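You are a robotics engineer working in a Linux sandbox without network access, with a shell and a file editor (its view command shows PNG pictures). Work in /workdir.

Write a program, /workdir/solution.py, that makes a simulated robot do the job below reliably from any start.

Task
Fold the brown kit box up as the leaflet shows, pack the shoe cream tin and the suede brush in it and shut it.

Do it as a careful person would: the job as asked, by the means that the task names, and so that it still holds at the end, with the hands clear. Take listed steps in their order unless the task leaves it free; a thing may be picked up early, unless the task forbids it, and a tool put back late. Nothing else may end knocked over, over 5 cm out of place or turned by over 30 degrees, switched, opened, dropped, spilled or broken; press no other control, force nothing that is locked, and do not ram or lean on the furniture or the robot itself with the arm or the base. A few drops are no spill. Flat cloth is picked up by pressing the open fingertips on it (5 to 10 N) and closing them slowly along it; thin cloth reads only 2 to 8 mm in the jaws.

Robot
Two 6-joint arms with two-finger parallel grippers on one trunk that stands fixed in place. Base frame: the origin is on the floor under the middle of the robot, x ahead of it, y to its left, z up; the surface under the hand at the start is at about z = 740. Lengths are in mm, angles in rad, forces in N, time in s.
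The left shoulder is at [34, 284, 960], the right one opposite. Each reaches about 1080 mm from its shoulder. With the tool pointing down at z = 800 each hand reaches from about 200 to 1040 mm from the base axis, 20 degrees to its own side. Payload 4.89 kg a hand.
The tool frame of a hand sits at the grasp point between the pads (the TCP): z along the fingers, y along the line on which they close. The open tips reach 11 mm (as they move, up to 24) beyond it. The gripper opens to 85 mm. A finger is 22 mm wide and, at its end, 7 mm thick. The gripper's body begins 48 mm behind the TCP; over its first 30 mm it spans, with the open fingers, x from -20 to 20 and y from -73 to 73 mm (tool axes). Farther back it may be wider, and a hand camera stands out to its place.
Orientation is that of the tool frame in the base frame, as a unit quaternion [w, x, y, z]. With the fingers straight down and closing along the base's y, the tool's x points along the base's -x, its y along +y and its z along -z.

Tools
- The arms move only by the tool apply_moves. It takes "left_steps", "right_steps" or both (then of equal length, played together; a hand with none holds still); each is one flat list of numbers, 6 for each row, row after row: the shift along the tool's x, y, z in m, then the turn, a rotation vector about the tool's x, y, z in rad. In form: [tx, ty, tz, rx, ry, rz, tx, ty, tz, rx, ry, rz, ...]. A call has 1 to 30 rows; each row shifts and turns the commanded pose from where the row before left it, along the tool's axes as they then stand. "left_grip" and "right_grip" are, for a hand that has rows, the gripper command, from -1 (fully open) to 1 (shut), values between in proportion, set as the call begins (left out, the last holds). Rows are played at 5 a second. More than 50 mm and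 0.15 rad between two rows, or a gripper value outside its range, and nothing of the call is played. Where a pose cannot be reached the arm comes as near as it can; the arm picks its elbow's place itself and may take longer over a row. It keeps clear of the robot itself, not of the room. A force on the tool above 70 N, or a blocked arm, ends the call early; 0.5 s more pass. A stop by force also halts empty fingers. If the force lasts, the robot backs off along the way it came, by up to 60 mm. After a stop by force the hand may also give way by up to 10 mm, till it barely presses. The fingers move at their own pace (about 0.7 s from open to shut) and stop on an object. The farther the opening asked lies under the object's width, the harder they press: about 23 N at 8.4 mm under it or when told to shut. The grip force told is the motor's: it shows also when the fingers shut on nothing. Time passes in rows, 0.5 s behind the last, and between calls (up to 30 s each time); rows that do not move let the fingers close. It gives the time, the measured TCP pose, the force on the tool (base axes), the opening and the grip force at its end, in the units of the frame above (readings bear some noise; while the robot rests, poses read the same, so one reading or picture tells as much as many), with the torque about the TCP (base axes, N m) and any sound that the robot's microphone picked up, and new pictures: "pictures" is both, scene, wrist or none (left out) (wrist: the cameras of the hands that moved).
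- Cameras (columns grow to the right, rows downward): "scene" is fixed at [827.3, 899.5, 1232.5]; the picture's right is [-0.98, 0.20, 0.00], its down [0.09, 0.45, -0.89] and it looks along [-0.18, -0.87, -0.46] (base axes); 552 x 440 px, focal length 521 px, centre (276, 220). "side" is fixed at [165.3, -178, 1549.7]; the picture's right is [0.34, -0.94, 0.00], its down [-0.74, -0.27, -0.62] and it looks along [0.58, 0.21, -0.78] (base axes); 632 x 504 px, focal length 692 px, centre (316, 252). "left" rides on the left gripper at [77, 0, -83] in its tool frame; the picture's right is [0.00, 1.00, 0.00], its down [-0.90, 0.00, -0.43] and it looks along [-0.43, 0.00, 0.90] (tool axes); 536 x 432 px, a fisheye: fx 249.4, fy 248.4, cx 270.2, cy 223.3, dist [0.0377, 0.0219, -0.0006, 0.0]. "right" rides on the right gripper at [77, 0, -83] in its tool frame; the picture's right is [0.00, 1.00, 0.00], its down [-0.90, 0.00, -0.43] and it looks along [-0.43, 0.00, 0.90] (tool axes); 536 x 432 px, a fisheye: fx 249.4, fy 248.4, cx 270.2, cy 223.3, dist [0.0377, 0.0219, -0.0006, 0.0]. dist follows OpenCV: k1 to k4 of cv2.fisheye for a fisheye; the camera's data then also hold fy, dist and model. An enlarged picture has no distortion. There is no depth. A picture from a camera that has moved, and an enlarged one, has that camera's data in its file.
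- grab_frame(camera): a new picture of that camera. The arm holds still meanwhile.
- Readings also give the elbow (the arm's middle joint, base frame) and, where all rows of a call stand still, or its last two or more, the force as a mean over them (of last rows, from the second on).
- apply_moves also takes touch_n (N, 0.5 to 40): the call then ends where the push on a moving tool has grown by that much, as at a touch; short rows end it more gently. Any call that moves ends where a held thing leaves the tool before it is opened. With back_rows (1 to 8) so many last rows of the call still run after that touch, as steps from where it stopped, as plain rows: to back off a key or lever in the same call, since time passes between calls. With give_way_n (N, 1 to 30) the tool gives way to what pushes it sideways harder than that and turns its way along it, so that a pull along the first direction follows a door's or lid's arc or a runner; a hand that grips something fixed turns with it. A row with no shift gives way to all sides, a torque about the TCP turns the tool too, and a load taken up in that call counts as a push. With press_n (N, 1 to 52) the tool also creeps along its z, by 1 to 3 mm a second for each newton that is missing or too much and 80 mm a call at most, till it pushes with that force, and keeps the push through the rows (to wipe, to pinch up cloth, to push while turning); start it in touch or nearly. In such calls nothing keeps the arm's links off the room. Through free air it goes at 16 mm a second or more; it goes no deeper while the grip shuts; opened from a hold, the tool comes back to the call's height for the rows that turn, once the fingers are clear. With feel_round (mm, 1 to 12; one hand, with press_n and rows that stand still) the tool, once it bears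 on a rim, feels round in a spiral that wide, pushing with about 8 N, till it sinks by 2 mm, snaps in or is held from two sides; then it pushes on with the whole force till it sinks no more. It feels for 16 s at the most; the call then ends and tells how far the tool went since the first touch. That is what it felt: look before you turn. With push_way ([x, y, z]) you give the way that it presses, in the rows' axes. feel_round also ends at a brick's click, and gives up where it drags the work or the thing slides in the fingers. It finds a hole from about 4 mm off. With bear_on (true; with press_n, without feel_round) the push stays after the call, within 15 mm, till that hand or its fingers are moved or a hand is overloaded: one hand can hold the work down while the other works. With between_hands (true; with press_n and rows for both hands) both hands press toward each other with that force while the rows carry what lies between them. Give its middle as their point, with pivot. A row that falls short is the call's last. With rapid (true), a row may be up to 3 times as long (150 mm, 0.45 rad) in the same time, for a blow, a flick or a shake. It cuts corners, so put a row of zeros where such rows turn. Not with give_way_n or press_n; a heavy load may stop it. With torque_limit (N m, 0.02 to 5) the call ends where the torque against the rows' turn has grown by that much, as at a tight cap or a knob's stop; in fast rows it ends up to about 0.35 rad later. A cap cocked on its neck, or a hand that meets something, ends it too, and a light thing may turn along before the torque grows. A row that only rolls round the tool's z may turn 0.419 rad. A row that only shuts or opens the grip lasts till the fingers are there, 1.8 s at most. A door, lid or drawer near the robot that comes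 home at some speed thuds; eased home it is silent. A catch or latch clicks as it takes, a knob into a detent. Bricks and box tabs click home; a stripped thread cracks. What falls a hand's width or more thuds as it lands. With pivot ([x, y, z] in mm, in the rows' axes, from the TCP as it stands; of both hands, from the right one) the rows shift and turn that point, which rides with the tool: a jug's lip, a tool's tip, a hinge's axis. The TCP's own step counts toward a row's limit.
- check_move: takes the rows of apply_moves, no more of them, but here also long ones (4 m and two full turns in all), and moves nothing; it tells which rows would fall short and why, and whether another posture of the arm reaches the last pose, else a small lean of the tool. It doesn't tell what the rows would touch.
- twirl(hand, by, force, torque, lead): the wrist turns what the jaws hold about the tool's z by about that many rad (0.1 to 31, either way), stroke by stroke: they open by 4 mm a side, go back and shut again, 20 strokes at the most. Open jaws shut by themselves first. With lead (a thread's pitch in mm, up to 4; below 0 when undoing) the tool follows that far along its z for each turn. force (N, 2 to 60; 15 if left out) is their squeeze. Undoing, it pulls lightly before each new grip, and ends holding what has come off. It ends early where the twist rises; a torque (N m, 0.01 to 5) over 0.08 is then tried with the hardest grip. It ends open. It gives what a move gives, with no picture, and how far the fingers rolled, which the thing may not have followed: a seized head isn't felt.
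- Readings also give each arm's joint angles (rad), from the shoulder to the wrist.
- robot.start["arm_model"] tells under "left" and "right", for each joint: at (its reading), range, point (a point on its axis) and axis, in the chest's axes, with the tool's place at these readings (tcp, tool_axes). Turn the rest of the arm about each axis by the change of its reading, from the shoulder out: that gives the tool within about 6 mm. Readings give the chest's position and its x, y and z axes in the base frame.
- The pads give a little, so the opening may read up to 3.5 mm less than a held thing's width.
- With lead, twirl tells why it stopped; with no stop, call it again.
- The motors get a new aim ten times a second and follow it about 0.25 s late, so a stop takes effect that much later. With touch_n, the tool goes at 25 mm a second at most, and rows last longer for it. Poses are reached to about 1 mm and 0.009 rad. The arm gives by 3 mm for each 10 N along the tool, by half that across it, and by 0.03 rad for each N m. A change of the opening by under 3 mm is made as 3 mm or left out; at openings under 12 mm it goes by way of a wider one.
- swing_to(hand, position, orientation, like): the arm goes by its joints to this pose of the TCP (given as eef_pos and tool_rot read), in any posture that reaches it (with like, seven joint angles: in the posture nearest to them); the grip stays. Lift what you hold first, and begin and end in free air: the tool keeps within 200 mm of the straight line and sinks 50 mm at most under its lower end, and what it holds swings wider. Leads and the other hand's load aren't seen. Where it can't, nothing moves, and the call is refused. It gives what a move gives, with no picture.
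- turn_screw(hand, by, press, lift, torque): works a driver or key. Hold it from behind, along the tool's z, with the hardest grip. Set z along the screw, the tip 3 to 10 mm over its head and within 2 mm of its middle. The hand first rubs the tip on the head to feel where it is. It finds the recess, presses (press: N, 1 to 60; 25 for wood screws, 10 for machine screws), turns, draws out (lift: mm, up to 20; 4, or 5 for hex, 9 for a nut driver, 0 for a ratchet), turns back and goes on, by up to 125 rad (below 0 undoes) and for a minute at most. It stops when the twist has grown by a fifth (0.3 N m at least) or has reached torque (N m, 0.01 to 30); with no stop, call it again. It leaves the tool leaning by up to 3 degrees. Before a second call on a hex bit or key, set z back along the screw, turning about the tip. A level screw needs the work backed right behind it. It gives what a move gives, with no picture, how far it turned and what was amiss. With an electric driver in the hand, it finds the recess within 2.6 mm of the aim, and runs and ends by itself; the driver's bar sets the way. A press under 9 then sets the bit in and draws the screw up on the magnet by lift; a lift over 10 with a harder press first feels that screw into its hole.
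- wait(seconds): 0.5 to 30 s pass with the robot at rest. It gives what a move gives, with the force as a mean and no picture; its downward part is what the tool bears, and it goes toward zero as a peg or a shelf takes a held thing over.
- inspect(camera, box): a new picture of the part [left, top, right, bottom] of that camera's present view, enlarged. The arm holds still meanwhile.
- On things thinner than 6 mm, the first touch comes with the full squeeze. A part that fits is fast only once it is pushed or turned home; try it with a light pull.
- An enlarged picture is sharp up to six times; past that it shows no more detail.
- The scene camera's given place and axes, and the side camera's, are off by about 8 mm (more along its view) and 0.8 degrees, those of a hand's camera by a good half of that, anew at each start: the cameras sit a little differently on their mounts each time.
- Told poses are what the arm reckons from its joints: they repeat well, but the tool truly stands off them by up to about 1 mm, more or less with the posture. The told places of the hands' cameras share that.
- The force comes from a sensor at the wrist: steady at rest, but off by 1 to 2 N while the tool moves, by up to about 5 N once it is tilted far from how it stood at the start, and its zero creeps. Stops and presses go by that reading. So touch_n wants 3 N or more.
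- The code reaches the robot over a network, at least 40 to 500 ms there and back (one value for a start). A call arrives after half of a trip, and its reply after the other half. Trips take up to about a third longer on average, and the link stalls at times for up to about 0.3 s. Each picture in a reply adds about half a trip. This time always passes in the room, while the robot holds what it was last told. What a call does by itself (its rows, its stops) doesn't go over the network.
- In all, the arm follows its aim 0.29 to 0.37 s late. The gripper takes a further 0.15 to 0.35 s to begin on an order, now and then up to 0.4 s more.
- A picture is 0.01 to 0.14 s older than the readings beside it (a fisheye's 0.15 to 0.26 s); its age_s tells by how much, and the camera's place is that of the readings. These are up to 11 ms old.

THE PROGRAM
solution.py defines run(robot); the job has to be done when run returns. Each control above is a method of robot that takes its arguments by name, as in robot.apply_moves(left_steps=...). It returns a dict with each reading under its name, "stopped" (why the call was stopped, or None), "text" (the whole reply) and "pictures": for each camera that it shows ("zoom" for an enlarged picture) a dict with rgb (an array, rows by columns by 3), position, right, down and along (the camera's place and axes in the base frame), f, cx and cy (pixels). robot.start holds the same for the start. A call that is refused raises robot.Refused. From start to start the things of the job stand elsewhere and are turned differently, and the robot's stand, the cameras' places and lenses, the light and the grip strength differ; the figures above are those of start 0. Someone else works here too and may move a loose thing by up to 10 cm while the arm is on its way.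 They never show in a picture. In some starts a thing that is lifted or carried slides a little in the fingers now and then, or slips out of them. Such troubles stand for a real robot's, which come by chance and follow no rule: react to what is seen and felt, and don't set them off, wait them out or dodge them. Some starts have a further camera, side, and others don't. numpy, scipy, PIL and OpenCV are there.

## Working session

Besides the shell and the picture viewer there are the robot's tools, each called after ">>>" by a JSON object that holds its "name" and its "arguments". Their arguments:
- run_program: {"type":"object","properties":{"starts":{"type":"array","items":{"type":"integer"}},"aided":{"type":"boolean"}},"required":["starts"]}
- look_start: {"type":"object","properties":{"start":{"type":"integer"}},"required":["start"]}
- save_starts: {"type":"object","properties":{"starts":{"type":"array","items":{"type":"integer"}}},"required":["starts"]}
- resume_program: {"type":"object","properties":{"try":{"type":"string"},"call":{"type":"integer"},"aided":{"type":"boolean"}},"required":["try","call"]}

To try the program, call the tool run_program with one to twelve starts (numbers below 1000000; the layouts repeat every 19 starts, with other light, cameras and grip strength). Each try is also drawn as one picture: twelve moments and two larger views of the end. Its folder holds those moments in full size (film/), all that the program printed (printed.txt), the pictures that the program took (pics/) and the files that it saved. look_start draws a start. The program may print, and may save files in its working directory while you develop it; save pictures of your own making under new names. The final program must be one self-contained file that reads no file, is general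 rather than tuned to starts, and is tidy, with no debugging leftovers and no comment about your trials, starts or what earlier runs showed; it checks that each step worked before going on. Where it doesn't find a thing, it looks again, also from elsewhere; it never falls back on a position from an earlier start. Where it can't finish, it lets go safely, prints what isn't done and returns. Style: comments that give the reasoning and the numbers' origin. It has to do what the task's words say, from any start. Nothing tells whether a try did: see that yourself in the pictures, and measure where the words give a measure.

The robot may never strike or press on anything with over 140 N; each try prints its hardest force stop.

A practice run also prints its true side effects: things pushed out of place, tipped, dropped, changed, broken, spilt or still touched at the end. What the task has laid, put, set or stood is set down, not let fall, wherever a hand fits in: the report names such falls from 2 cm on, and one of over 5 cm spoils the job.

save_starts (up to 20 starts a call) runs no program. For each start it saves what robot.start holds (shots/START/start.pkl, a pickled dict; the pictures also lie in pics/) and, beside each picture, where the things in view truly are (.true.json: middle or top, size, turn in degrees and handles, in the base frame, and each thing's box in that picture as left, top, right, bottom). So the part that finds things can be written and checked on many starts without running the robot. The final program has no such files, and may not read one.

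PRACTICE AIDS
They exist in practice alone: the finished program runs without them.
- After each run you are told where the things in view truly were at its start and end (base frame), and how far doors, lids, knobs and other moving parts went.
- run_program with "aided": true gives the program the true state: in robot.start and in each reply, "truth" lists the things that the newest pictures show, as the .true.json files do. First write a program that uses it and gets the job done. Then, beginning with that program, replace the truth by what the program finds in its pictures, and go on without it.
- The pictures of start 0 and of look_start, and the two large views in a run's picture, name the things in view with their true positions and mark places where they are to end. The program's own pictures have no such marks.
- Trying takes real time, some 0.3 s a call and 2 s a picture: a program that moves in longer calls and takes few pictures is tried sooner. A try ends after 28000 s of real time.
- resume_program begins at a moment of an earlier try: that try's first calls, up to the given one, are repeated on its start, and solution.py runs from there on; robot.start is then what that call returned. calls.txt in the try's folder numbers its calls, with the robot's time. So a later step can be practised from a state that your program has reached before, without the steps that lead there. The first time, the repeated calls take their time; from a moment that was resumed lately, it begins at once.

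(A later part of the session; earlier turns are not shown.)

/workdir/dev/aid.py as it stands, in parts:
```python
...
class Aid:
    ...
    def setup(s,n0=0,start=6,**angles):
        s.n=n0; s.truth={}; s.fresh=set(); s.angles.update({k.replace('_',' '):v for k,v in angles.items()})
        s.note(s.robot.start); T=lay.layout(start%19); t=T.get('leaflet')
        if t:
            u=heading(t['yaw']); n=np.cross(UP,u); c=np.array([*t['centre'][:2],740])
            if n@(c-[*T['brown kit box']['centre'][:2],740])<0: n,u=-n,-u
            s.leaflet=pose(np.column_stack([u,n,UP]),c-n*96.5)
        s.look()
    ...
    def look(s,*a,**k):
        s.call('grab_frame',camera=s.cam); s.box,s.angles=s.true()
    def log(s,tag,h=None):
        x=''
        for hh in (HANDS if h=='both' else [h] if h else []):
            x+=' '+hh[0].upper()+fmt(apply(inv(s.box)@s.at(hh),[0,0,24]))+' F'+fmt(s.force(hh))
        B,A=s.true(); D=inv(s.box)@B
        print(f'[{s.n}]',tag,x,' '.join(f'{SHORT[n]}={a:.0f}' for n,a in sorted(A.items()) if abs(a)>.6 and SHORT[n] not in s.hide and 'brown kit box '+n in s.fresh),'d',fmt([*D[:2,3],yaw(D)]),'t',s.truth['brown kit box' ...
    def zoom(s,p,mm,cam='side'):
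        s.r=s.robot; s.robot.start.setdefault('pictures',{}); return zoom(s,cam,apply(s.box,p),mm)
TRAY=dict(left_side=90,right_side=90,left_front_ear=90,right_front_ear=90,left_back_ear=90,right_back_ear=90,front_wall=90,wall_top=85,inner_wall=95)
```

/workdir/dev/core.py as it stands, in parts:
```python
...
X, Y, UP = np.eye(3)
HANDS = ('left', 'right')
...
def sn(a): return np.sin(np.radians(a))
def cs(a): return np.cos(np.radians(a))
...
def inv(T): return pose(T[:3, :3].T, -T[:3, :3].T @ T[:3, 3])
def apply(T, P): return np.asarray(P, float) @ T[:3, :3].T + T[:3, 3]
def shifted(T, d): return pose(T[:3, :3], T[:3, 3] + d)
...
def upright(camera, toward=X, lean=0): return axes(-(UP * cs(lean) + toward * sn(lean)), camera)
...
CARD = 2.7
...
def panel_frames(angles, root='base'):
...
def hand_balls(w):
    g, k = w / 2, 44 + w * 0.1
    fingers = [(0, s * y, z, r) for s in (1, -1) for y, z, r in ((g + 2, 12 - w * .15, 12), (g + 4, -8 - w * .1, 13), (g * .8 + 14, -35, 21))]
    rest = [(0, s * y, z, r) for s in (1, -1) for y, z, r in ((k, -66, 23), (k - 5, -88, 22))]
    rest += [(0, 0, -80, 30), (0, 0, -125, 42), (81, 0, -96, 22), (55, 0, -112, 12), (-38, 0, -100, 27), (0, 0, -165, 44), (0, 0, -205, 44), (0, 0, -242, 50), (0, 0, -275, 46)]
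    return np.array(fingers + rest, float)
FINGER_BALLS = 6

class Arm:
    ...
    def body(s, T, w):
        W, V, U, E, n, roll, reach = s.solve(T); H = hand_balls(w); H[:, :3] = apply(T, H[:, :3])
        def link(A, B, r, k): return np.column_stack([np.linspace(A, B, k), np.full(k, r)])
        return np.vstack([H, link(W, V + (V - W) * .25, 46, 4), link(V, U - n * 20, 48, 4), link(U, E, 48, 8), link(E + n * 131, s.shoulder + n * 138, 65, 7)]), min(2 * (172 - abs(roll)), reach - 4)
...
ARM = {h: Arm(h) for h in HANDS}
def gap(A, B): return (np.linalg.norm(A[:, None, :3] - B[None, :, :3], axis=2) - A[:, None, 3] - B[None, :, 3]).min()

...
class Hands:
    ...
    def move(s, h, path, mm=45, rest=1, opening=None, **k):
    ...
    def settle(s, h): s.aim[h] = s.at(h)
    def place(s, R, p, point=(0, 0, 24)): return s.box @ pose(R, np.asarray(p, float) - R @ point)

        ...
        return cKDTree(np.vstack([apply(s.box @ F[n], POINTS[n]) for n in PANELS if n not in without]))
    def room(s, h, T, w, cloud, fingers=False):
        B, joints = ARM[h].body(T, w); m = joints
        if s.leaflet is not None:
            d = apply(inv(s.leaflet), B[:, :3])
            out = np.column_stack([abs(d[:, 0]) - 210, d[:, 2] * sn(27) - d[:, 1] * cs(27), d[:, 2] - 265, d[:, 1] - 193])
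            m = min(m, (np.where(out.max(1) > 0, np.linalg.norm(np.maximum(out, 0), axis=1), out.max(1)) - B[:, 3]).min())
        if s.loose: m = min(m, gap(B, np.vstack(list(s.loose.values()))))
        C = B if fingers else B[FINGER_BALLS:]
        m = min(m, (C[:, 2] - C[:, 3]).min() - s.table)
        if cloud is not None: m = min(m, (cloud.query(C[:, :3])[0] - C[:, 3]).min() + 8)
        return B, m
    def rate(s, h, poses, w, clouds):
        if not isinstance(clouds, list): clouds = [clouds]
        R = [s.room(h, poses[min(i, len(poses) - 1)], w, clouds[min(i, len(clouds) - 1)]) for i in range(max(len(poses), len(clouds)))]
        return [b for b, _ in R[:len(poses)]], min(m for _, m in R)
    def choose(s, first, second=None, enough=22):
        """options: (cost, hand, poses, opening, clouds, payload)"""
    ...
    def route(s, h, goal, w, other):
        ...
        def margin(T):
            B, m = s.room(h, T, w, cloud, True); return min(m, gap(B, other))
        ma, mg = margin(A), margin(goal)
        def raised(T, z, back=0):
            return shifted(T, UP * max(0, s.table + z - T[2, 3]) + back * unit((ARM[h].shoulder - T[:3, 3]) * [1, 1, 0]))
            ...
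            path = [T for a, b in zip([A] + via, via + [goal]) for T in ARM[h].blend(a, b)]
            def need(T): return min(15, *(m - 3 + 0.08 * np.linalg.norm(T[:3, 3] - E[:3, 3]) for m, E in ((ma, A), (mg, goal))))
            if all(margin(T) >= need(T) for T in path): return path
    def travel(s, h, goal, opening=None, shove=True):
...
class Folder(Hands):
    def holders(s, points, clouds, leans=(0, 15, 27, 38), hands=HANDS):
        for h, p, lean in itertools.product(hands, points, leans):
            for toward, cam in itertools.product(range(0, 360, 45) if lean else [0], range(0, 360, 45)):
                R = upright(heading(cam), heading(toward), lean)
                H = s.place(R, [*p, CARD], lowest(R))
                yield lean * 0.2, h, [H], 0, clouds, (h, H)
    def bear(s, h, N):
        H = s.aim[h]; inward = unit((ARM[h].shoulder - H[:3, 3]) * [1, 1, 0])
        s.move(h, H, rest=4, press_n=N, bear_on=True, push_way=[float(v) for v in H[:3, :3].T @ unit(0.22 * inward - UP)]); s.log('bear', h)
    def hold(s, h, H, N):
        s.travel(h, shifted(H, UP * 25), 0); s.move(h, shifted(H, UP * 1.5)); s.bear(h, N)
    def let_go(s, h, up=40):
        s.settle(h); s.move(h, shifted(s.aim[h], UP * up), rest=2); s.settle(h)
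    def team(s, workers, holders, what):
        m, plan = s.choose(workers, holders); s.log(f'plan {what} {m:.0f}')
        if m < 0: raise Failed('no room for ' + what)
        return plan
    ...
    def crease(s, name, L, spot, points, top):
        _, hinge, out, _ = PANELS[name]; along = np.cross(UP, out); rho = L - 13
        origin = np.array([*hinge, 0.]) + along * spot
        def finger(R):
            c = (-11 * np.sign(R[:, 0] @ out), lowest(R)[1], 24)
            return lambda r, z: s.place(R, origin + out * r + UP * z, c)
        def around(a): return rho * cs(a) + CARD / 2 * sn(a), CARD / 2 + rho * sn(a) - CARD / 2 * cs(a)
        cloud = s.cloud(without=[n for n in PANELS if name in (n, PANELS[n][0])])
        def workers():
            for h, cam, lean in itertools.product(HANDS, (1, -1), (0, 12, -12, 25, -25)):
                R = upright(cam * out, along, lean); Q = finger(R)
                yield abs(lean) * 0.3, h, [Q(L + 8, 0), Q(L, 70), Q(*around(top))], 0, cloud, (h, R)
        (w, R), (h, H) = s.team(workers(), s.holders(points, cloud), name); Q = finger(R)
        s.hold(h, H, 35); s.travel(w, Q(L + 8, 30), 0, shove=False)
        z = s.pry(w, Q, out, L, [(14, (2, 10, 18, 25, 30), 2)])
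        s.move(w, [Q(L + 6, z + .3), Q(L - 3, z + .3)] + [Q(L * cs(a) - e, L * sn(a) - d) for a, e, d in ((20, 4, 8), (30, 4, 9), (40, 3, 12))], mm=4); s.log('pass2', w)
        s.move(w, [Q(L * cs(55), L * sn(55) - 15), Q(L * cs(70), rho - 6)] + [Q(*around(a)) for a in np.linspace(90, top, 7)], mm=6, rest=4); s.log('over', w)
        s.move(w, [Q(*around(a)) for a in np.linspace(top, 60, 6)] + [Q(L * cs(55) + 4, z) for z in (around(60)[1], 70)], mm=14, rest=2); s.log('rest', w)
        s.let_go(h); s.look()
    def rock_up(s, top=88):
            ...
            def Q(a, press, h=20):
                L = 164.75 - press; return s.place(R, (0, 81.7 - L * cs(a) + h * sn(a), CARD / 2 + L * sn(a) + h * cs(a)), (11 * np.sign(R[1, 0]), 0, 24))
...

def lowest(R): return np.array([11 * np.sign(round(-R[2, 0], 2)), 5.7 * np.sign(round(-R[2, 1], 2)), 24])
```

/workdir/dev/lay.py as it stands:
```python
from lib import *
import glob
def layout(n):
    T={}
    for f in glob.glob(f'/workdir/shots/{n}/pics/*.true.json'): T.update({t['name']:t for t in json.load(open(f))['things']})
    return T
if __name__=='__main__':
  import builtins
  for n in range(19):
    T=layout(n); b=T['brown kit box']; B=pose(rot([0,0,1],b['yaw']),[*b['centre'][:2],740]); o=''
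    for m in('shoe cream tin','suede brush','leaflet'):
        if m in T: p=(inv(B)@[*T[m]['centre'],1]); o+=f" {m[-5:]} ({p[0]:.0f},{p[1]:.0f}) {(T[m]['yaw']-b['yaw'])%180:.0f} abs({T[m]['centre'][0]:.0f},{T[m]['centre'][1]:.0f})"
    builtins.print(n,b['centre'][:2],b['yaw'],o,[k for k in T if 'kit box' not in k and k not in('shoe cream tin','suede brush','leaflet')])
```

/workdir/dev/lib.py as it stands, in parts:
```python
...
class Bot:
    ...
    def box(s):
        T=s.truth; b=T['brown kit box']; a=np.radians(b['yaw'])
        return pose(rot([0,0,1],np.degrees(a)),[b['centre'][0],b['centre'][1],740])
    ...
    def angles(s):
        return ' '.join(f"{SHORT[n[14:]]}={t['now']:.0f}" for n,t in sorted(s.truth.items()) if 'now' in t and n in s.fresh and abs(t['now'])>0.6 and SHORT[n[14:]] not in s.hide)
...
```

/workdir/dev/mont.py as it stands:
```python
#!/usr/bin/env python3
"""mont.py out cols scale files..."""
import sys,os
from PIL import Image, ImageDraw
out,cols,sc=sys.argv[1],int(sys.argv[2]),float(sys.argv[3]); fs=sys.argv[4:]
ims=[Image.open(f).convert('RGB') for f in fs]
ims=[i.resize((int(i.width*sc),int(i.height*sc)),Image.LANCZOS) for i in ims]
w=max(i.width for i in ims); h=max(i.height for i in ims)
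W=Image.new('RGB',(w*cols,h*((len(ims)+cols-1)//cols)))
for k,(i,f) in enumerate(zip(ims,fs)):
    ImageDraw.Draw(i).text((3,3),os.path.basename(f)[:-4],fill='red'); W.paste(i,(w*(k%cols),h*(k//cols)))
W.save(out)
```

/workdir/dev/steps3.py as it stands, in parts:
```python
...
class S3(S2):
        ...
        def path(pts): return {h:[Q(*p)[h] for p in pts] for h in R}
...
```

```bash
cd /workdir; python3 - <<'E'
import re
s=open('dev/core.py').read()
s=s.replace('''def lowest(R):''','''    def slide(s, point, d, N=8):
        cloud = s.cloud(); d = np.array([*d, 0.]); D = s.box[:3, :3] @ d; box = s.box
        s.box = shifted(box, D); there = s.cloud(); s.box = box
        m, plan = s.choose([(c, h, [H, shifted(H, D)], 0, [cloud, there], (h, H)) for c, h, (H,), *_ in s.holders([point], None, (0, 15, 27))])
        s.log(f'plan slide {m:.0f}'); h, H = plan
        s.travel(h, shifted(H, UP * 25), 0); s.move(h, shifted(H, UP * 1.5)); s.bear(h, N)
        s.move(h, shifted(s.aim[h], D), mm=6, rest=2, press_n=N, push_way=[float(v) for v in -H[2, :3]]); s.log('slid', h)
        s.let_go(h); s.look()

def lowest(R):''')
open('dev/core.py','w').write(s)
E
cat > solution.py <<'E'
import sys; sys.path.insert(0,'/workdir/dev')
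from aid import *
class J(Aid,Folder): pass
def run(robot):
    s=J(robot); s.hide=('LFE','RFE','FW','WT','IW','LS','RS'); s.setup(121,lid_flap=88,**TRAY)
    s.rock_up()
    s.slide((0,190),(-40,-70))
    s.crease('right lid wing',43,0,[(-20,215)],166)
    s.crease('left lid wing',43,0,[(20,215)],166)
E
```

```text
(no output)
```

>>> {"name": "resume_program", "arguments": {"try": "025_start6", "call": 121, "aided": true}}

```text
start 6: the program crashed; ended at 316 s after 2 calls; force stops 1, the hardest at 93 N; side effects: none; picture: runs/027_start6/film.png
truly, at the start (base frame, mm): brown kit box middle [620.0, 88.0, 741.0], turned -55.0 degrees; shoe cream tin middle [395.0, -33.0, 750.0], turned -147.0 degrees; brown kit box inside top [622.0, 89.0, 743.0], turned -55.0 degrees; suede brush middle [420.0, -164.0, 752.0], turned -61.0 degrees; brown kit box left lid wing middle [730.0, 302.0, 741.0], turned to 0.0 degrees (shut 90.0, open 0.0); brown kit box left back ear middle [638.0, 250.0, 741.0], turned to 0.0 degrees (shut 90.0, open 0.0); brown kit box lid middle [792.0, 209.0, 741.0], turned to 0.0 degrees (shut 90.0, open 0.0); brown kit box lid flap middle [872.0, 265.0, 741.0], turned to 0.0 degrees (shut 90.0, open 0.0); brown kit box back wall middle [708.0, 150.0, 741.0], turned to -0.0 degrees (shut 90.0, open 0.0); brown kit box left side middle [550.0, 188.0, 741.0], turned to 0.0 degrees (shut 90.0, open 0.0); brown kit box right front ear middle [603.0, -73.0, 741.0], turned to -0.0 degrees (shut 90.0, open 0.0); brown kit box right lid wing middle [859.0, 119.0, 741.0], turned to 0.0 degrees (shut 90.0, open 0.0); leaflet middle [843.0, -138.0, 873.0], turned -138.0 degrees; brown kit box right back ear middle [778.0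, 50.0, 741.0], turned to 0.0 degrees (shut 90.0, open 0.0); brown kit box inner wall middle [486.0, -6.0, 741.0], turned to -0.0 degrees (shut 90.0, open 0.0); brown kit box wall top middle [509.0, 10.0, 741.0], turned to -0.0 degrees (shut 90.0, open 0.0)
truly, at the end (base frame, mm): brown kit box middle [626.0, 90.0, 742.0], turned -55.0 degrees; shoe cream tin middle [395.0, -33.0, 750.0], turned -147.0 degrees; brown kit box inside top [628.0, 91.0, 743.0], turned -55.0 degrees; suede brush middle [420.0, -164.0, 752.0], turned -61.0 degrees; brown kit box lid middle [798.0, 209.0, 741.0], turned to 0.0 degrees (shut 90.0, open 0.0); brown kit box back wall middle [714.0, 151.0, 742.0], turned to -0.0 degrees (shut 90.0, open 0.0); brown kit box right back ear middle [732.0, 80.0, 768.0], turned to 85.4 degrees (shut 90.0, open 0.0); brown kit box left back ear middle [651.0, 189.0, 767.0], turned to 92.6 degrees (shut 90.0, open 0.0); brown kit box lid flap middle [861.0, 254.0, 763.0], turned to 87.6 degrees (shut 90.0, open 0.0); brown kit box right lid wing middle [865.0, 120.0, 742.0], turned to 0.3 degrees (shut 90.0, open 0.0); brown kit box left lid wing middle [737.0, 303.0, 742.0], turned to 0.3 degrees (shut 90.0, open 0.0); brown kit box right side middle [682.0, 10.0, 767.0], turned to 89.0 degrees (shut 90.0, open 0.0); brown kit box left side middle [571.0, 168.0, 767.0], turned to 90.7 degrees (shut 90.0, open 0.0); brown kit box wall top middle [562.0, 45.0, 793.0], turned to 85.3 degrees (shut 90.0, open 0.0); brown kit box inner wall middle [565.0, 47.0, 768.0], turned to 93.8 degrees (shut 90.0, open 0.0); brown kit box front wall middle [559.0, 43.0, 767.0], turned to 89.5 degrees (shut 90.0, open 0.0)
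truly, parts that move: brown kit box left lid wing turns from 90 (shut) to 0 (open) degrees: 0 at the start, 0 to 0.3 on the way, 0.3 at the end; brown kit box left back ear turns from 90 (shut) to 0 (open) degrees: 0 at the start, 0 to 92.6 on the way, 92.6 at the end; brown kit box lid turns from 90 (shut) to 0 (open) degrees: 0 at the start, 0 to 0 on the way, 0 at the end; brown kit box lid flap turns from 90 (shut) to 0 (open) degrees: 0 at the start, 0 to 87.6 on the way, 87.6 at the end; brown kit box back wall turns from 90 (shut) to 0 (open) degrees: -0 at the start, -0 to -0 on the way, -0 at the end; brown kit box left side turns from 90 (shut) to 0 (open) degrees: 0 at the start, 0 to 90.7 on the way, 90.7 at the end; brown kit box right front ear turns from 90 (shut) to 0 (open) degrees: -0 at the start, -0 to -0 on the way, -0 at the end; brown kit box right lid wing turns from 90 (shut) to 0 (open) degrees: 0 at the start, 0 to 0.3 on the way, 0.3 at the end
Traceback (most recent call last):
  File "solution.py", line 6, in run
    s.rock_up()
    ~~~~~~~~~^^
  File "/workdir/dev/core.py", line 264, in rock_up
    s.hold(h, H, 30); s.travel(w, Q(0, -10), 0, shove=False); s.root = 'lid'
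    ~~~~~~^^^^^^^^^^
  File "/workdir/dev/core.py", line 213, in hold
    s.travel(h, shifted(H, UP * 25), 0); s.move(h, shifted(H, UP * 1.5)); s.bear(h, N)
    ~~~~~~~~^^^^^^^^^^^^^^^^^^^^^^^^^^^
  File "/workdir/dev/core.py", line 199, in travel
    if why: raise Failed(f'the {h} hand was stopped on its way: {why}')
            ^^^^^^^^^^^^^^^^^^^^^^^^^^^^^^^^^^^^^^^^^^^^^^^^^^^^^^^^^^^
core.Failed: the left hand was stopped on its way: stopped in row 27 (left hand): the force on the tool passed its limit at 93 N (the readings are from after the stop) (hand on the other arm); the commanded pose is now the measured one
```

```bash
cd /workdir; cat runs/027_start6/log.txt | cut -c1-200;  python3 dev/mont.py tmp/a.png 3 0.6 $(ls runs/027_start6/pics/*side.png | tail -3)
```

```text
[122] plan back wall 22  LBE=93 FLAP=88 RBE=85 d (0.0,0.0,-0.0) t 0
   [123] stopped in row 27 (left hand): the force on the tool passed its limit at 93 N (the reading 
```

View /workdir/tmp/a.png

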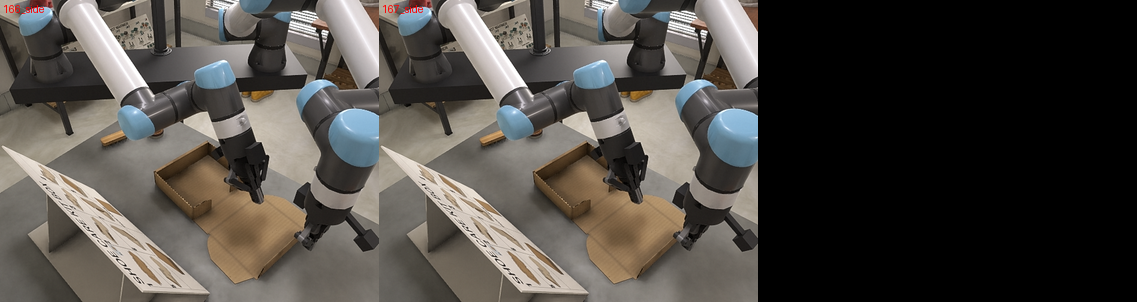

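```bash
cd /workdir; python3 - <<'E'
s=open('dev/core.py').read()
a=s.index("    def room(s"); b=s.index("    def rate(")
s=s[:a]+'''    def room(s, h, T, w, cloud, fingers=False):
        B, joints = ARM[h].body(T, w); leaflet = loose = card = 99
        if s.leaflet is not None:
            d = apply(inv(s.leaflet), B[:, :3])
            out = np.column_stack([abs(d[:, 0]) - 210, d[:, 2] * sn(27) - d[:, 1] * cs(27), d[:, 2] - 265, d[:, 1] - 193])
            leaflet = (np.where(out.max(1) > 0, np.linalg.norm(np.maximum(out, 0), axis=1), out.max(1)) - B[:, 3]).min()
        if s.loose: loose = gap(B, np.vstack(list(s.loose.values())))
        C = B if fingers else B[FINGER_BALLS:]
        if cloud is not None: card = (cloud.query(C[:, :3])[0] - C[:, 3]).min() + (0 if fingers else 8)
        return B, [joints, leaflet, loose, card, (C[:, 2] - C[:, 3]).min() - s.table]
'''+s[b:]
s=s.replace("min(m for _, m in R)","min(min(m) for _, m in R)")
s=s.replace('''return min(m, gap(B, other))
        ma, mg = margin(A), margin(goal)
''','''return np.array(m + [gap(B, other)])
        ma, mg = margin(A), margin(goal)
        if mg[-1] < 0: return None
''')
s=s.replace('''            def need(T): return min(15, *(m - 3 + 0.08 * np.linalg.norm(T[:3, 3] - E[:3, 3]) for m, E in ((ma, A), (mg, goal))))
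            if all(margin(T) >= need(T) for T in path): return path''','''            def need(T): return np.min([[2, 25, 15, 15, 15, 25]] + [m - 3 + 0.1 * np.linalg.norm(T[:3, 3] - E[:3, 3]) for m, E in ((ma, A), (mg, goal))], 0)
            if all((margin(T) >= need(T)).all() for T in path): return path''')
s=s.replace('''    def hold(s, h, H, N):
        s.travel(h, shifted(H, UP * 25), 0); s.move(h, shifted(H, UP * 1.5)); s.bear(h, N)''','''    def hold(s, h, H, N, w, W):
        s.travel(h, shifted(H, UP * 25), 0); s.travel(w, W, 0, shove=False); s.move(h, shifted(H, UP * 1.5)); s.bear(h, N)''')
s=s.replace("s.hold(h, H, 35); s.travel(w, Q(L + 8, 30), 0, shove=False)","s.hold(h, H, 35, w, Q(L + 8, 30))")
s=s.replace("s.hold(h, H, 30); s.travel(w, Q(0, -10), 0, shove=False);","s.hold(h, H, 30, w, Q(0, -10));")
open('dev/core.py','w').write(s)
E
sed -i 's/s.angles\[.back wall.\]=42$/s.angles["back wall"]=42; s.box=shifted(s.box,s.box[:3,:3]@[-40,-70,0])/' tmp/fake.py; time python3 tmp/fake.py
```

```text
plan back wall 22 1.9
plan right lid wing 22 2.6
plan left lid wing 20 3.1
plan lid flap 22 5.3
real	0m5.298s
user	0m5.348s
sys	0m0.144s
```

>>> {"name": "resume_program", "arguments": {"try": "025_start6", "call": 121, "aided": true}}

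```text
start 6: the program ran to its end; ended at 482 s after 60 calls; force stops 0; side effects: kit box lid is still touched; picture: runs/028_start6/film.png
truly, at the start (base frame, mm): brown kit box middle [620.0, 88.0, 741.0], turned -55.0 degrees; shoe cream tin middle [395.0, -33.0, 750.0], turned -147.0 degrees; brown kit box inside top [622.0, 89.0, 743.0], turned -55.0 degrees; suede brush middle [420.0, -164.0, 752.0], turned -61.0 degrees; brown kit box left lid wing middle [730.0, 302.0, 741.0], turned to 0.0 degrees (shut 90.0, open 0.0); brown kit box left back ear middle [638.0, 250.0, 741.0], turned to 0.0 degrees (shut 90.0, open 0.0); brown kit box lid middle [792.0, 209.0, 741.0], turned to 0.0 degrees (shut 90.0, open 0.0); brown kit box lid flap middle [872.0, 265.0, 741.0], turned to 0.0 degrees (shut 90.0, open 0.0); brown kit box back wall middle [708.0, 150.0, 741.0], turned to -0.0 degrees (shut 90.0, open 0.0); brown kit box left side middle [550.0, 188.0, 741.0], turned to 0.0 degrees (shut 90.0, open 0.0); brown kit box right front ear middle [603.0, -73.0, 741.0], turned to -0.0 degrees (shut 90.0, open 0.0); brown kit box right lid wing middle [859.0, 119.0, 741.0], turned to 0.0 degrees (shut 90.0, open 0.0); leaflet middle [843.0, -138.0, 873.0], turned -138.0 degrees; brown kit box right back ear middle [778.0, 50.0, 741.0], turned to 0.0 degrees (shut 90.0, open 0.0); brown kit box inner wall middle [486.0, -6.0, 741.0], turned to -0.0 degrees (shut 90.0, open 0.0); brown kit box wall top middle [509.0, 10.0, 741.0], turned to -0.0 degrees (shut 90.0, open 0.0)
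truly, at the end (base frame, mm): brown kit box middle [597.0, 82.0, 767.0], turned -53.0 degrees; shoe cream tin middle [395.0, -33.0, 750.0], turned -147.0 degrees; suede brush middle [420.0, -164.0, 752.0], turned -61.0 degrees; brown kit box lid middle [759.0, 206.0, 757.0], turned to -0.9 degrees (shut 90.0, open 0.0); brown kit box left lid wing middle [704.0, 280.0, 777.0], turned to 88.4 degrees (shut 90.0, open 0.0); brown kit box right lid wing middle [816.0, 132.0, 777.0], turned to 85.7 degrees (shut 90.0, open 0.0); brown kit box lid flap middle [818.0, 251.0, 787.0], turned to 87.2 degrees (shut 90.0, open 0.0); brown kit box back wall middle [679.0, 145.0, 745.0], turned to 25.8 degrees (shut 90.0, open 0.0); brown kit box right back ear middle [706.0, 79.0, 766.0], turned to 84.6 degrees (shut 90.0, open 0.0); brown kit box left back ear middle [621.0, 186.0, 767.0], turned to 91.1 degrees (shut 90.0, open 0.0); brown kit box right side middle [662.0, 10.0, 791.0], turned to 88.9 degrees (shut 90.0, open 0.0); brown kit box left side middle [545.0, 164.0, 791.0], turned to 90.5 degrees (shut 90.0, open 0.0); brown kit box inner wall middle [547.0, 44.0, 815.0], turned to 94.2 degrees (shut 90.0, open 0.0); brown kit box wall top middle [550.0, 47.0, 840.0], turned to 84.9 degrees (shut 90.0, open 0.0); brown kit box front wall middle [541.0, 40.0, 817.0], turned to 89.5 degrees (shut 90.0, open 0.0); leaflet middle [843.0, -138.0, 873.0], turned -138.0 degrees
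truly, parts that move: brown kit box left lid wing turns from 90 (shut) to 0 (open) degrees: 0 at the start, 0 to 162.6 on the way, 88.4 at the end; brown kit box left back ear turns from 90 (shut) to 0 (open) degrees: 0 at the start, 0 to 92.6 on the way, 91.1 at the end; brown kit box lid turns from 90 (shut) to 0 (open) degrees: 0 at the start, -1.5 to 0.6 on the way, -0.9 at the end; brown kit box lid flap turns from 90 (shut) to 0 (open) degrees: 0 at the start, 0 to 87.6 on the way, 87.2 at the end; brown kit box back wall turns from 90 (shut) to 0 (open) degrees: -0 at the start, -0.1 to 87.3 on the way, 25.8 at the end; brown kit box left side turns from 90 (shut) to 0 (open) degrees: 0 at the start, 0 to 90.7 on the way, 90.5 at the end; brown kit box right front ear turns from 90 (shut) to 0 (open) degrees: -0 at the start, -0 to -0 on the way, -0 at the end; brown kit box right lid wing turns from 90 (shut) to 0 (open) degrees: 0 at the start, 0 to 157.7 on the way, 85.7 at the end
```

```bash
cd /workdir; cat runs/028_start6/log.txt | cut -c1-200;  python3 dev/mont.py tmp/a.png 3 0.6 $(ls runs/028_start6/pics/*side.png | tail -3)
```

```text
[122] plan back wall 22  LBE=93 FLAP=88 RBE=85 d (0.0,0.0,-0.0) t 0
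[129] bear  L(-0.4,114.9,4.6) F(2.6,-1.8,31.2) LBE=93 FLAP=88 RBE=85 d (-0.0,-0.1,0.1) t 0
[130] seat  R(-0.1,-94.4,21.8) F(0.7,-12.1,3.7) LBE=93 FLAP=88 RBE=85 d (-0.0,-0.0,-0.0) t 0
[131] rock 30  R(-0.0,-62.1,100.2) F(0.2,-6.5,2.7) BW=30 LBE=92 FLAP=88 RBE=85 d (-0.1,-0.2,0.0) t 30
[132] rock 50  R(0.1,-19.1,140.2) F(0.2,-3.4,3.1) BW=50 LBE=92 FLAP=88 RBE=86 d (0.1,-0.5,0.0) t 50
[133] rock 70  R(0.1,33.3,162.3) F(1.4,-1.8,3.3) BW=70 LBE=91 FLAP=88 RBE=88 d (-0.2,-0.6,-0.1) t 70
[134] rock 88  R(-0.1,84.3,166.0) F(1.2,-0.6,3.9) BW=87 LBE=91 FLAP=88 RBE=89 d (0.1,-0.5,0.0) t 87
[135] back  R(-0.5,-37.4,126.6) F(-1.0,-3.1,4.0) BW=42 LBE=91 FLAP=88 RBE=85 d (-0.3,-0.5,-0.0) t 42
[136] off  R(-0.5,-68.7,153.4) F(0.0,-0.1,-0.1) BW=32 LBE=91 FLAP=88 RBE=85 d (-0.3,-0.3,-0.1) t 32
[138] plan slide 22  BW=32 LBE=91 FLAP=88 RBE=85 d (0.0,0.0,-0.0) t 32
[141] bear  L(0.2,188.7,2.8) F(1.1,0.3,8.1) BW=32 LBE=91 FLAP=88 RBE=85 d (0.1,0.1,-0.0) t 32
[142] slid  L(-40.0,120.1,2.9) F(2.0,5.2,8.1) BW=28 LBE=91 FLAP=87 RBE=85 d (-11.8,-31.3,2.2) t 28
[144] plan right lid wing 17  BW=26 LBE=91 LID=-1 FLAP=87 RBE=85 d (0.0,0.0,-0.0) t 1
[148] bear  L(-10.4,214.7,7.7) F(7.5,1.2,35.0) BW=26 LBE=91 FLAP=87 RBE=85 d (0.1,9.2,0.0) t 26
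[156] seated -6.9 z=-1.4  R(146.3,220.7,-0.3) F(13.0,-1.6,0.3) BW=26 LBE=91 FLAP=87 RBE=85 d (-0.0,9.3,0.0) t 26
[157] pass  R(139.3,220.4,22.6) F(13.6,0.0,2.1) BW=26 LBE=91 FLAP=87 RBE=85 RW=32 d (-0.4,9.1,0.0) t 26
[158] off  R(149.2,220.5,8.0) F(0.3,-0.4,-0.3) BW=26 LBE=91 FLAP=87 RBE=85 RW=12 d (-0.6,9.2,0.0) t 26
[159] pass2  R(138.3,220.6,16.6) F(9.1,-2.2,-0.3) BW=26 LBE=91 FLAP=87 RBE=85 RW=36 d (-0.6,9.2,0.0) t 26
[160] over  R(75.0,221.5,13.6) F(0.3,-0.3,3.7) BW=26 LBE=91 FLAP=87 RBE=85 RW=158 d (-0.6,9.2,0.0) t 26
[161] rest  R(132.3,220.2,70.6) F(-0.0,-0.2,-1.2) BW=26 LBE=91 FLAP=87 RBE=85 RW=86 d (-0.6,9.2,0.0) t 26
[163] plan left lid wing 22  BW=26 LBE=91 LID=-1 FLAP=87 RBE=85 RW=86 d (0.0,0.0,-0.0) t 15
[167] bear  R(9.9,216.5,6.2) F(-3.9,6.4,29.5) BW=26 LBE=91 FLAP=87 RBE=85 RW=86 d (-0.2,2.8,-0.0) t 26
[174] seated -5.7 z=0.1  L(-145.5,215.1,0.3) F(-14.0,-0.4,3.3) BW=26 LBE=91 FLAP=87 RBE=85 RW=86 d (0.0,2.6,-0.1) t 26
[175] pass  L(-138.7,214.9,22.1) F(-16.0,0.4,4.0) BW=26 LBE=91 LW=31 FLAP=87 RBE=85 RW=86 d (1.2,2.4,-0.0) t 26
[176] off  L(-150.4,215.5,6.7) F(1.1,0.4,0.6) BW=26 LBE=91 LW=11 FLAP=87 RBE=85 RW=86 d (1.2,2.4,-0.0) t 26
[177] pass2  L(-137.6,214.8,16.5) F(-13.4,-0.3,3.8) BW=26 LBE=91 LW=34 FLAP=87 RBE=85 RW=86 d (1.3,2.3,-0.0) t 26
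[178] over  L(-74.4,214.8,11.2) F(-1.9,-0.8,3.5) BW=26 LBE=91 LW=163 FLAP=87 RBE=85 RW=86 d (1.3,2.3,-0.0) t 26
[179] rest  L(-131.4,215.0,69.8) F(0.7,0.3,-0.1) BW=26 LBE=91 LW=88 FLAP=87 RBE=85 RW=86 d (1.3,2.3,-0.0) t 26
```

View /workdir/tmp/a.png

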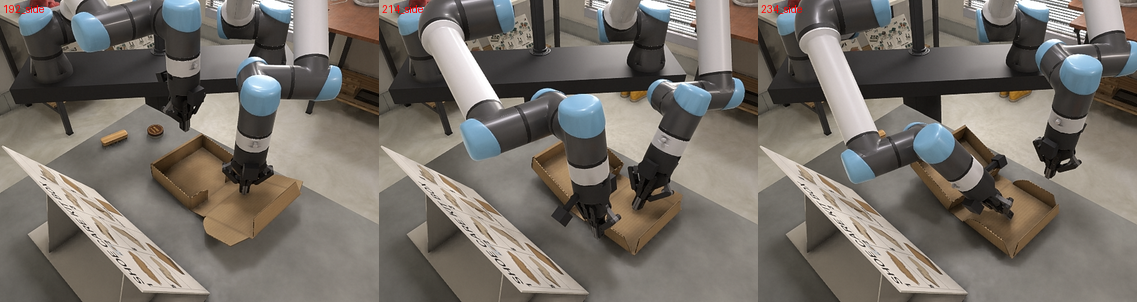

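```bash
cd /workdir
python3 - <<'E'
s=open('dev/core.py').read()
s=s.replace('''def lowest(R):''','''    def shut(s):
        def finger(R):
            def Q(a):
                F = panel_frames({'back wall': min(a, 90), 'lid': max(a - 90, 0)})['lid']
                p = apply(F, [0, 287, 0]) - UP * 20 if a < 90 else apply(F, [0, 267, 0])
                return s.place(R, p, (-11 * np.sign(R[1, 0]), 0, 24))
            return Q
        a0 = s.angles['back wall']; stations = (a0 - 6, 60, 90, 120)
        clouds = [s.cloud({'back wall': min(a, 90), 'lid': max(a - 90, 0)}) for a in stations]
        def workers():
            for h, cam in itertools.product(HANDS, (Y, -Y)):
                R = upright(cam); yield 0, h, [finger(R)(a) for a in stations], 0, clouds, (h, R)
        (w, R), (h, H) = s.team(workers(), s.holders([(0, -45)], clouds), 'lid'); Q = finger(R)
        s.hold(h, H, 25, w, shifted(Q(a0 - 6), s.box[:3, 1] * 12))
        for a1 in (60, 90, 105, 120):
            s.move(w, [Q(a) for a in np.linspace(a0, a1, 6)], mm=15, rest=2); s.log(f'lid {a1}', w); a0 = a1
        s.let_go(h, 70); s.log('let go', w)
        def guide(R): return lambda y, z: s.place(R, (0, y, z), (11 * np.sign(R[1, 0]), 0, 24))
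        m, (G,) = s.choose([(0, h, [guide(upright(c, -Y, 30))(-66, 70)], 0, None, (guide(upright(c, -Y, 30)),)) for c in (-Y,)]); s.log(f'plan guide {m:.0f}')
        s.travel(h, G(-125, 80), 0, shove=False)
        for a1 in (130, 140, 150, 160):
            s.move(w, [Q(a) for a in np.linspace(a0, a1, 3)], mm=10, rest=2); s.log(f'lid {a1}', w); a0 = a1
        s.look(); s.zoom((0, 0, 50), 140)
        s.move(h, [G(-85, 78), G(-68, 78)], mm=8, rest=2); s.log('guide', 'both')
        for a, y, z in ((162, -69, 73), (164, -70, 70), (166, -70, 68)):
            s.move(w, Q(a)); s.move(h, G(y, z)); s.log(f'lid {a}', 'both')
        s.move(h, [G(-100, 80), G(-150, 130)], mm=15); s.log('guide off', w)
        for a in (170, 175, 178, 180, 181):
            s.move(w, Q(a), mm=6, rest=2); s.log(f'lid {a}', w)
        s.move(w, [Q(176), shifted(Q(176), UP * 60)], mm=6, rest=3); s.log('off', w); s.look(); s.zoom((0, 0, 50), 140)

def lowest(R):''')
open('dev/core.py','w').write(s)
E
cat > solution.py <<'E'
import sys; sys.path.insert(0,'/workdir/dev')
from aid import *
class J(Aid,Folder): pass
def run(robot):
    s=J(robot); s.hide=('LFE','RFE','FW','WT','IW','LS','RS'); s.setup(181,lid_flap=88,**TRAY)
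    s.let_go('right',110); s.look(); s.log('free')
    s.shut()
E
tail -1 runs/028_start6/calls.txt
```

```text
181 481.6 s grab_frame
```

>>> {"name": "resume_program", "arguments": {"try": "028_start6", "call": 181, "aided": true}}

```text
start 6: the program ran to its end; ended at 567 s after 35 calls; force stops 0; side effects: kit cream on the floor; kit brush on the floor; kit box lid is still touched; picture: runs/029_start6/film.png
truly, at the start (base frame, mm): brown kit box middle [620.0, 88.0, 741.0], turned -55.0 degrees; shoe cream tin middle [395.0, -33.0, 750.0], turned -147.0 degrees; brown kit box inside top [622.0, 89.0, 743.0], turned -55.0 degrees; suede brush middle [420.0, -164.0, 752.0], turned -61.0 degrees; brown kit box left lid wing middle [730.0, 302.0, 741.0], turned to 0.0 degrees (shut 90.0, open 0.0); brown kit box left back ear middle [638.0, 250.0, 741.0], turned to 0.0 degrees (shut 90.0, open 0.0); brown kit box lid middle [792.0, 209.0, 741.0], turned to 0.0 degrees (shut 90.0, open 0.0); brown kit box lid flap middle [872.0, 265.0, 741.0], turned to 0.0 degrees (shut 90.0, open 0.0); brown kit box back wall middle [708.0, 150.0, 741.0], turned to -0.0 degrees (shut 90.0, open 0.0); brown kit box left side middle [550.0, 188.0, 741.0], turned to 0.0 degrees (shut 90.0, open 0.0); brown kit box right front ear middle [603.0, -73.0, 741.0], turned to -0.0 degrees (shut 90.0, open 0.0); brown kit box right lid wing middle [859.0, 119.0, 741.0], turned to 0.0 degrees (shut 90.0, open 0.0); leaflet middle [843.0, -138.0, 873.0], turned -138.0 degrees; brown kit box right back ear middle [778.0, 50.0, 741.0], turned to 0.0 degrees (shut 90.0, open 0.0); brown kit box inner wall middle [486.0, -6.0, 741.0], turned to -0.0 degrees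 (shut 90.0, open 0.0); brown kit box wall top middle [509.0, 10.0, 741.0], turned to -0.0 degrees (shut 90.0, open 0.0)
truly, at the end (base frame, mm): brown kit box middle [340.0, -116.0, 741.0], turned -53.0 degrees; shoe cream tin middle [232.0, -156.0, 10.0], turned -14.0 degrees; brown kit box inside top [341.0, -115.0, 743.0], turned -53.0 degrees; suede brush middle [114.0, -339.0, 14.0], turned 31.0 degrees; brown kit box lid middle [434.0, -44.0, 857.0], turned to 37.8 degrees (shut 90.0, open 0.0); brown kit box lid flap middle [420.0, -55.0, 935.0], turned to 88.3 degrees (shut 90.0, open 0.0); brown kit box left lid wing middle [363.0, 18.0, 861.0], turned to 88.3 degrees (shut 90.0, open 0.0); brown kit box right lid wing middle [475.0, -130.0, 861.0], turned to 85.6 degrees (shut 90.0, open 0.0); brown kit box wall top middle [277.0, -164.0, 793.0], turned to 90.0 degrees (shut 90.0, open 0.0); brown kit box back wall middle [418.0, -57.0, 761.0], turned to 49.3 degrees (shut 90.0, open 0.0); brown kit box inner wall middle [280.0, -162.0, 767.0], turned to 89.2 degrees (shut 90.0, open 0.0); brown kit box left back ear middle [360.0, -15.0, 767.0], turned to 91.0 degrees (shut 90.0, open 0.0); brown kit box right back ear middle [445.0, -122.0, 767.0], turned to 86.4 degrees (shut 90.0, open 0.0); brown kit box front wall middle [275.0, -166.0, 767.0], turned to 89.4 degrees (shut 90.0, open 0.0); brown kit box left side middle [281.0, -40.0, 767.0], turned to 90.3 degrees (shut 90.0, open 0.0); brown kit box right side middle [398.0, -193.0, 767.0], turned to 89.2 degrees (shut 90.0, open 0.0)
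truly, parts that move: brown kit box left lid wing turns from 90 (shut) to 0 (open) degrees: 0 at the start, 0 to 162.6 on the way, 88.3 at the end; brown kit box left back ear turns from 90 (shut) to 0 (open) degrees: 0 at the start, 0 to 92.6 on the way, 91 at the end; brown kit box lid turns from 90 (shut) to 0 (open) degrees: 0 at the start, -1.5 to 70 on the way, 37.8 at the end; brown kit box lid flap turns from 90 (shut) to 0 (open) degrees: 0 at the start, 0 to 90.5 on the way, 88.3 at the end; brown kit box back wall turns from 90 (shut) to 0 (open) degrees: -0 at the start, -0.1 to 90.5 on the way, 49.3 at the end; brown kit box left side turns from 90 (shut) to 0 (open) degrees: 0 at the start, 0 to 90.7 on the way, 90.3 at the end; brown kit box right front ear turns from 90 (shut) to 0 (open) degrees: -0 at the start, -0 to -0 on the way, -0 at the end; brown kit box right lid wing turns from 90 (shut) to 0 (open) degrees: 0 at the start, 0 to 157.7 on the way, 85.6 at the end
```

```bash
cd /workdir; cat runs/029_start6/log.txt | cut -c1-200;  python3 dev/mont.py tmp/a.png 2 0.7 $(ls runs/029_start6/pics/*zoom.png | tail -2)
```

```text
[184] free  BW=28 LBE=91 LW=88 LID=-1 FLAP=87 RBE=85 RW=86 d (0.0,0.0,0.0) t 0
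[184] plan lid 22  BW=28 LBE=91 LW=88 LID=-1 FLAP=87 RBE=85 RW=86 d (0.0,0.0,0.0) t 0
[188] bear  R(-0.6,-39.0,24.6) F(0.4,-4.7,26.5) BW=28 LBE=91 LW=88 LID=-1 FLAP=87 RBE=85 RW=86 d (0.0,0.0,0.0) t 0
[189] lid 60  L(-0.1,196.5,158.5) F(0.5,1.3,0.3) BW=58 LBE=91 LW=88 LID=3 FLAP=87 RBE=87 RW=86 d (-0.2,0.2,-0.1) t 0
[190] lid 90  L(0.2,93.9,186.2) F(0.6,1.0,0.4) BW=85 LBE=91 LW=88 LID=7 FLAP=87 RBE=89 RW=86 d (-0.3,0.1,-0.0) t 0
[191] lid 105  L(-0.1,58.7,181.7) F(-0.2,2.0,0.8) BW=90 LBE=91 LW=88 LID=15 FLAP=87 RBE=90 RW=86 d (-0.1,0.2,-0.1) t 0
[192] lid 120  L(-0.1,26.1,168.9) F(0.7,2.7,0.3) BW=90 LBE=91 LW=88 LID=30 FLAP=87 RBE=90 RW=86 d (-0.2,0.1,-0.1) t 0
[193] let go  L(0.1,26.3,168.5) F(0.7,1.4,0.8) BW=66 LBE=91 LW=88 LID=15 FLAP=87 RBE=88 RW=86 d (0.3,-113.9,0.2) t 0
[193] plan guide 22  BW=66 LBE=91 LW=88 LID=15 FLAP=87 RBE=88 RW=86 d (0.3,-113.9,0.2) t 0
[195] lid 130  L(0.4,7.7,158.6) F(0.3,2.3,7.8) BW=57 LBE=91 LW=88 LID=33 FLAP=87 RBE=87 RW=86 d (0.3,-116.1,-0.0) t 0
[196] lid 140  L(0.3,-9.7,140.0) F(0.1,0.9,3.6) BW=69 LBE=91 LW=88 LID=25 FLAP=87 RBE=88 RW=86 d (0.3,-116.9,0.0) t 0
[197] lid 150  L(0.2,-23.5,119.6) F(0.6,0.9,0.6) BW=73 LBE=91 LW=88 LID=22 FLAP=87 RBE=88 RW=86 d (0.4,-125.8,-0.2) t 0
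[198] lid 160  L(0.3,-33.1,98.4) F(0.2,1.2,0.8) BW=74 LBE=91 LW=88 LID=21 FLAP=87 RBE=88 RW=86 d (0.6,-137.1,-0.2) t 0
[201] guide  L(-0.7,104.0,98.4) F(0.4,1.5,1.0) R(0.6,-77.2,73.4) F(0.5,-0.9,-1.1) BW=74 LBE=91 LW=88 LID=21 FLAP=87 RBE=88 RW=86 d (-0.3,-0.6,0.0) t 0
   [202]  heard: thud, thud, thud
   [203]  heard: thud
[203] lid 162  L(0.5,-30.4,95.1) F(-0.1,24.0,2.2) R(-0.5,-83.9,71.3) F(0.8,-24.0,-2.7) BW=66 LBE=91 LW=88 LID=19 FLAP=87 RBE=88 RW=86 d (2.3,-160.6,0.4) t 0
[205] lid 164  L(0.6,-32.1,90.5) F(0.0,24.6,2.2) R(-0.8,-85.8,66.7) F(0.9,-24.4,-2.6) BW=65 LBE=91 LW=88 LID=19 FLAP=87 RBE=88 RW=86 d (2.4,-163.6,0.4) t 0
[207] lid 166  L(1.2,-33.3,87.4) F(-1.0,24.3,4.5) R(-1.1,-86.3,63.7) F(2.0,-24.8,-4.6) BW=65 LBE=91 LW=88 LID=19 FLAP=87 RBE=88 RW=86 d (2.1,-166.2,0.3) t 0
[208] guide off  L(0.4,-38.0,84.4) F(0.3,0.6,0.6) BW=64 LBE=91 LW=88 LID=19 FLAP=87 RBE=88 RW=86 d (2.8,-181.7,0.4) t 0
[209] lid 170  L(0.1,-39.5,75.7) F(1.7,1.4,3.0) BW=62 LBE=91 LW=88 LID=21 FLAP=90 RBE=88 RW=86 d (2.6,-182.2,0.2) t 0
[210] lid 175  L(0.7,-41.0,66.4) F(-0.3,2.4,6.4) BW=43 LBE=91 LW=88 LID=46 FLAP=90 RBE=86 RW=86 d (2.7,-182.3,0.2) t 0
[211] lid 178  L(0.8,-41.2,58.5) F(-0.3,0.7,5.2) BW=34 LBE=91 LW=88 LID=59 FLAP=90 RBE=86 RW=86 d (2.8,-181.5,0.2) t 2
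[212] lid 180  L(0.9,-41.3,53.6) F(-0.6,1.1,5.0) BW=34 LBE=91 LW=88 LID=66 FLAP=90 RBE=86 RW=86 d (2.9,-177.7,0.3) t 8
[213] lid 181  L(0.6,-42.1,51.1) F(1.0,1.3,5.0) BW=34 LBE=91 LW=88 LID=70 FLAP=90 RBE=86 RW=86 d (2.9,-175.5,0.2) t 11
[214] off  L(-0.1,-41.5,121.4) F(0.9,1.0,-0.2) BW=49 LBE=91 LW=88 LID=38 FLAP=88 RBE=86 RW=86 d (3.0,-183.2,0.4) t 0
```

View /workdir/tmp/a.png

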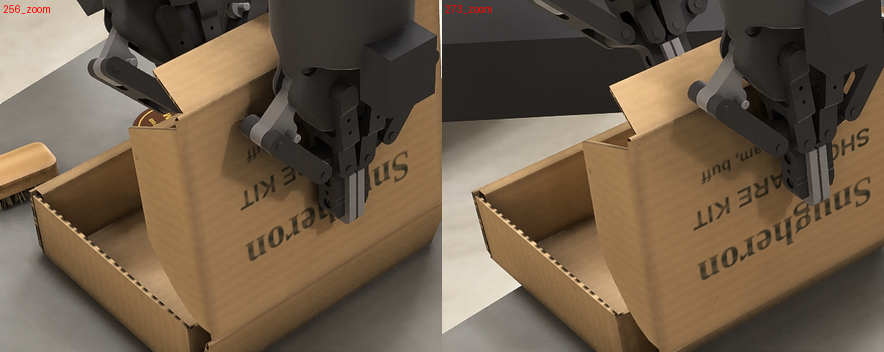

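```bash
cd /workdir
python3 - <<'E'
s=open('dev/core.py').read()
s=s.replace("for s in (1, -1) for y, z, r in ((g + 2, 12 - w * .15, 12), (g + 4, -8 - w * .1, 13), (g * .8 + 14, -35, 21))]","for y, z, r in ((g + 2, 12 - w * .15, 12), (g + 4, -8 - w * .1, 13), (g * .8 + 14, -35, 21)) for s in (1, -1)]")
s=s.replace("FINGER_BALLS = 6","FINGER_BALLS = 2")
s=s.replace("card = (cloud.query(C[:, :3])[0] - C[:, 3]).min() + (0 if fingers else 8)","card = (cloud.query(C[:, :3])[0] - C[:, 3]).min() + (0 if fingers else 12)")
s=s.replace("(C[:, 2] - C[:, 3]).min() - s.table]","(C[:, 2] - C[:, 3]).min() - s.table + (0 if fingers else 12)]")
s=s.replace("H = s.place(R, [*p, CARD], lowest(R))","H = s.place(R, [*p, CARD][:3], lowest(R))")
s=s.replace("stations = (a0 - 6, 60, 90, 120)","stations = (a0 - 6, 60, 90, 120, 148)")
s=s.replace("s.holders([(0, -45)], clouds), 'lid')","s.holders([(0, -79, 54)], clouds, (27, 38)), 'lid')")
s=s.replace("for a1 in (60, 90, 105, 120):","for a1 in (60, 90, 105, 120, 135, 148):")
s=s.replace("for a1 in (130, 140, 150, 160):","for a1 in (160,):")
s=s.replace("s.let_go(h, 70); s.log('let go', w)","s.settle(h); s.move(h, [shifted(s.aim[h], s.box[:3, :3] @ d) for d in ([0, 0, 8], [0, -40, 30])], mm=10); s.log('let go', w)")
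s=s.replace("        s.look(); s.zoom((0, 0, 50), 140)\n        s.move(h, [G(-85","        s.look(); s.zoom((0, 0, 50), 140)\n        if s.angles['lid'] < 60: return\n        s.move(h, [G(-85")
s=s.replace("s.hold(h, H, 25, w, shifted(Q(a0 - 6)","s.hold(h, H, 30, w, shifted(Q(a0 - 6)")
open('dev/core.py','w').write(s)
E
```

```text
(no output)
```

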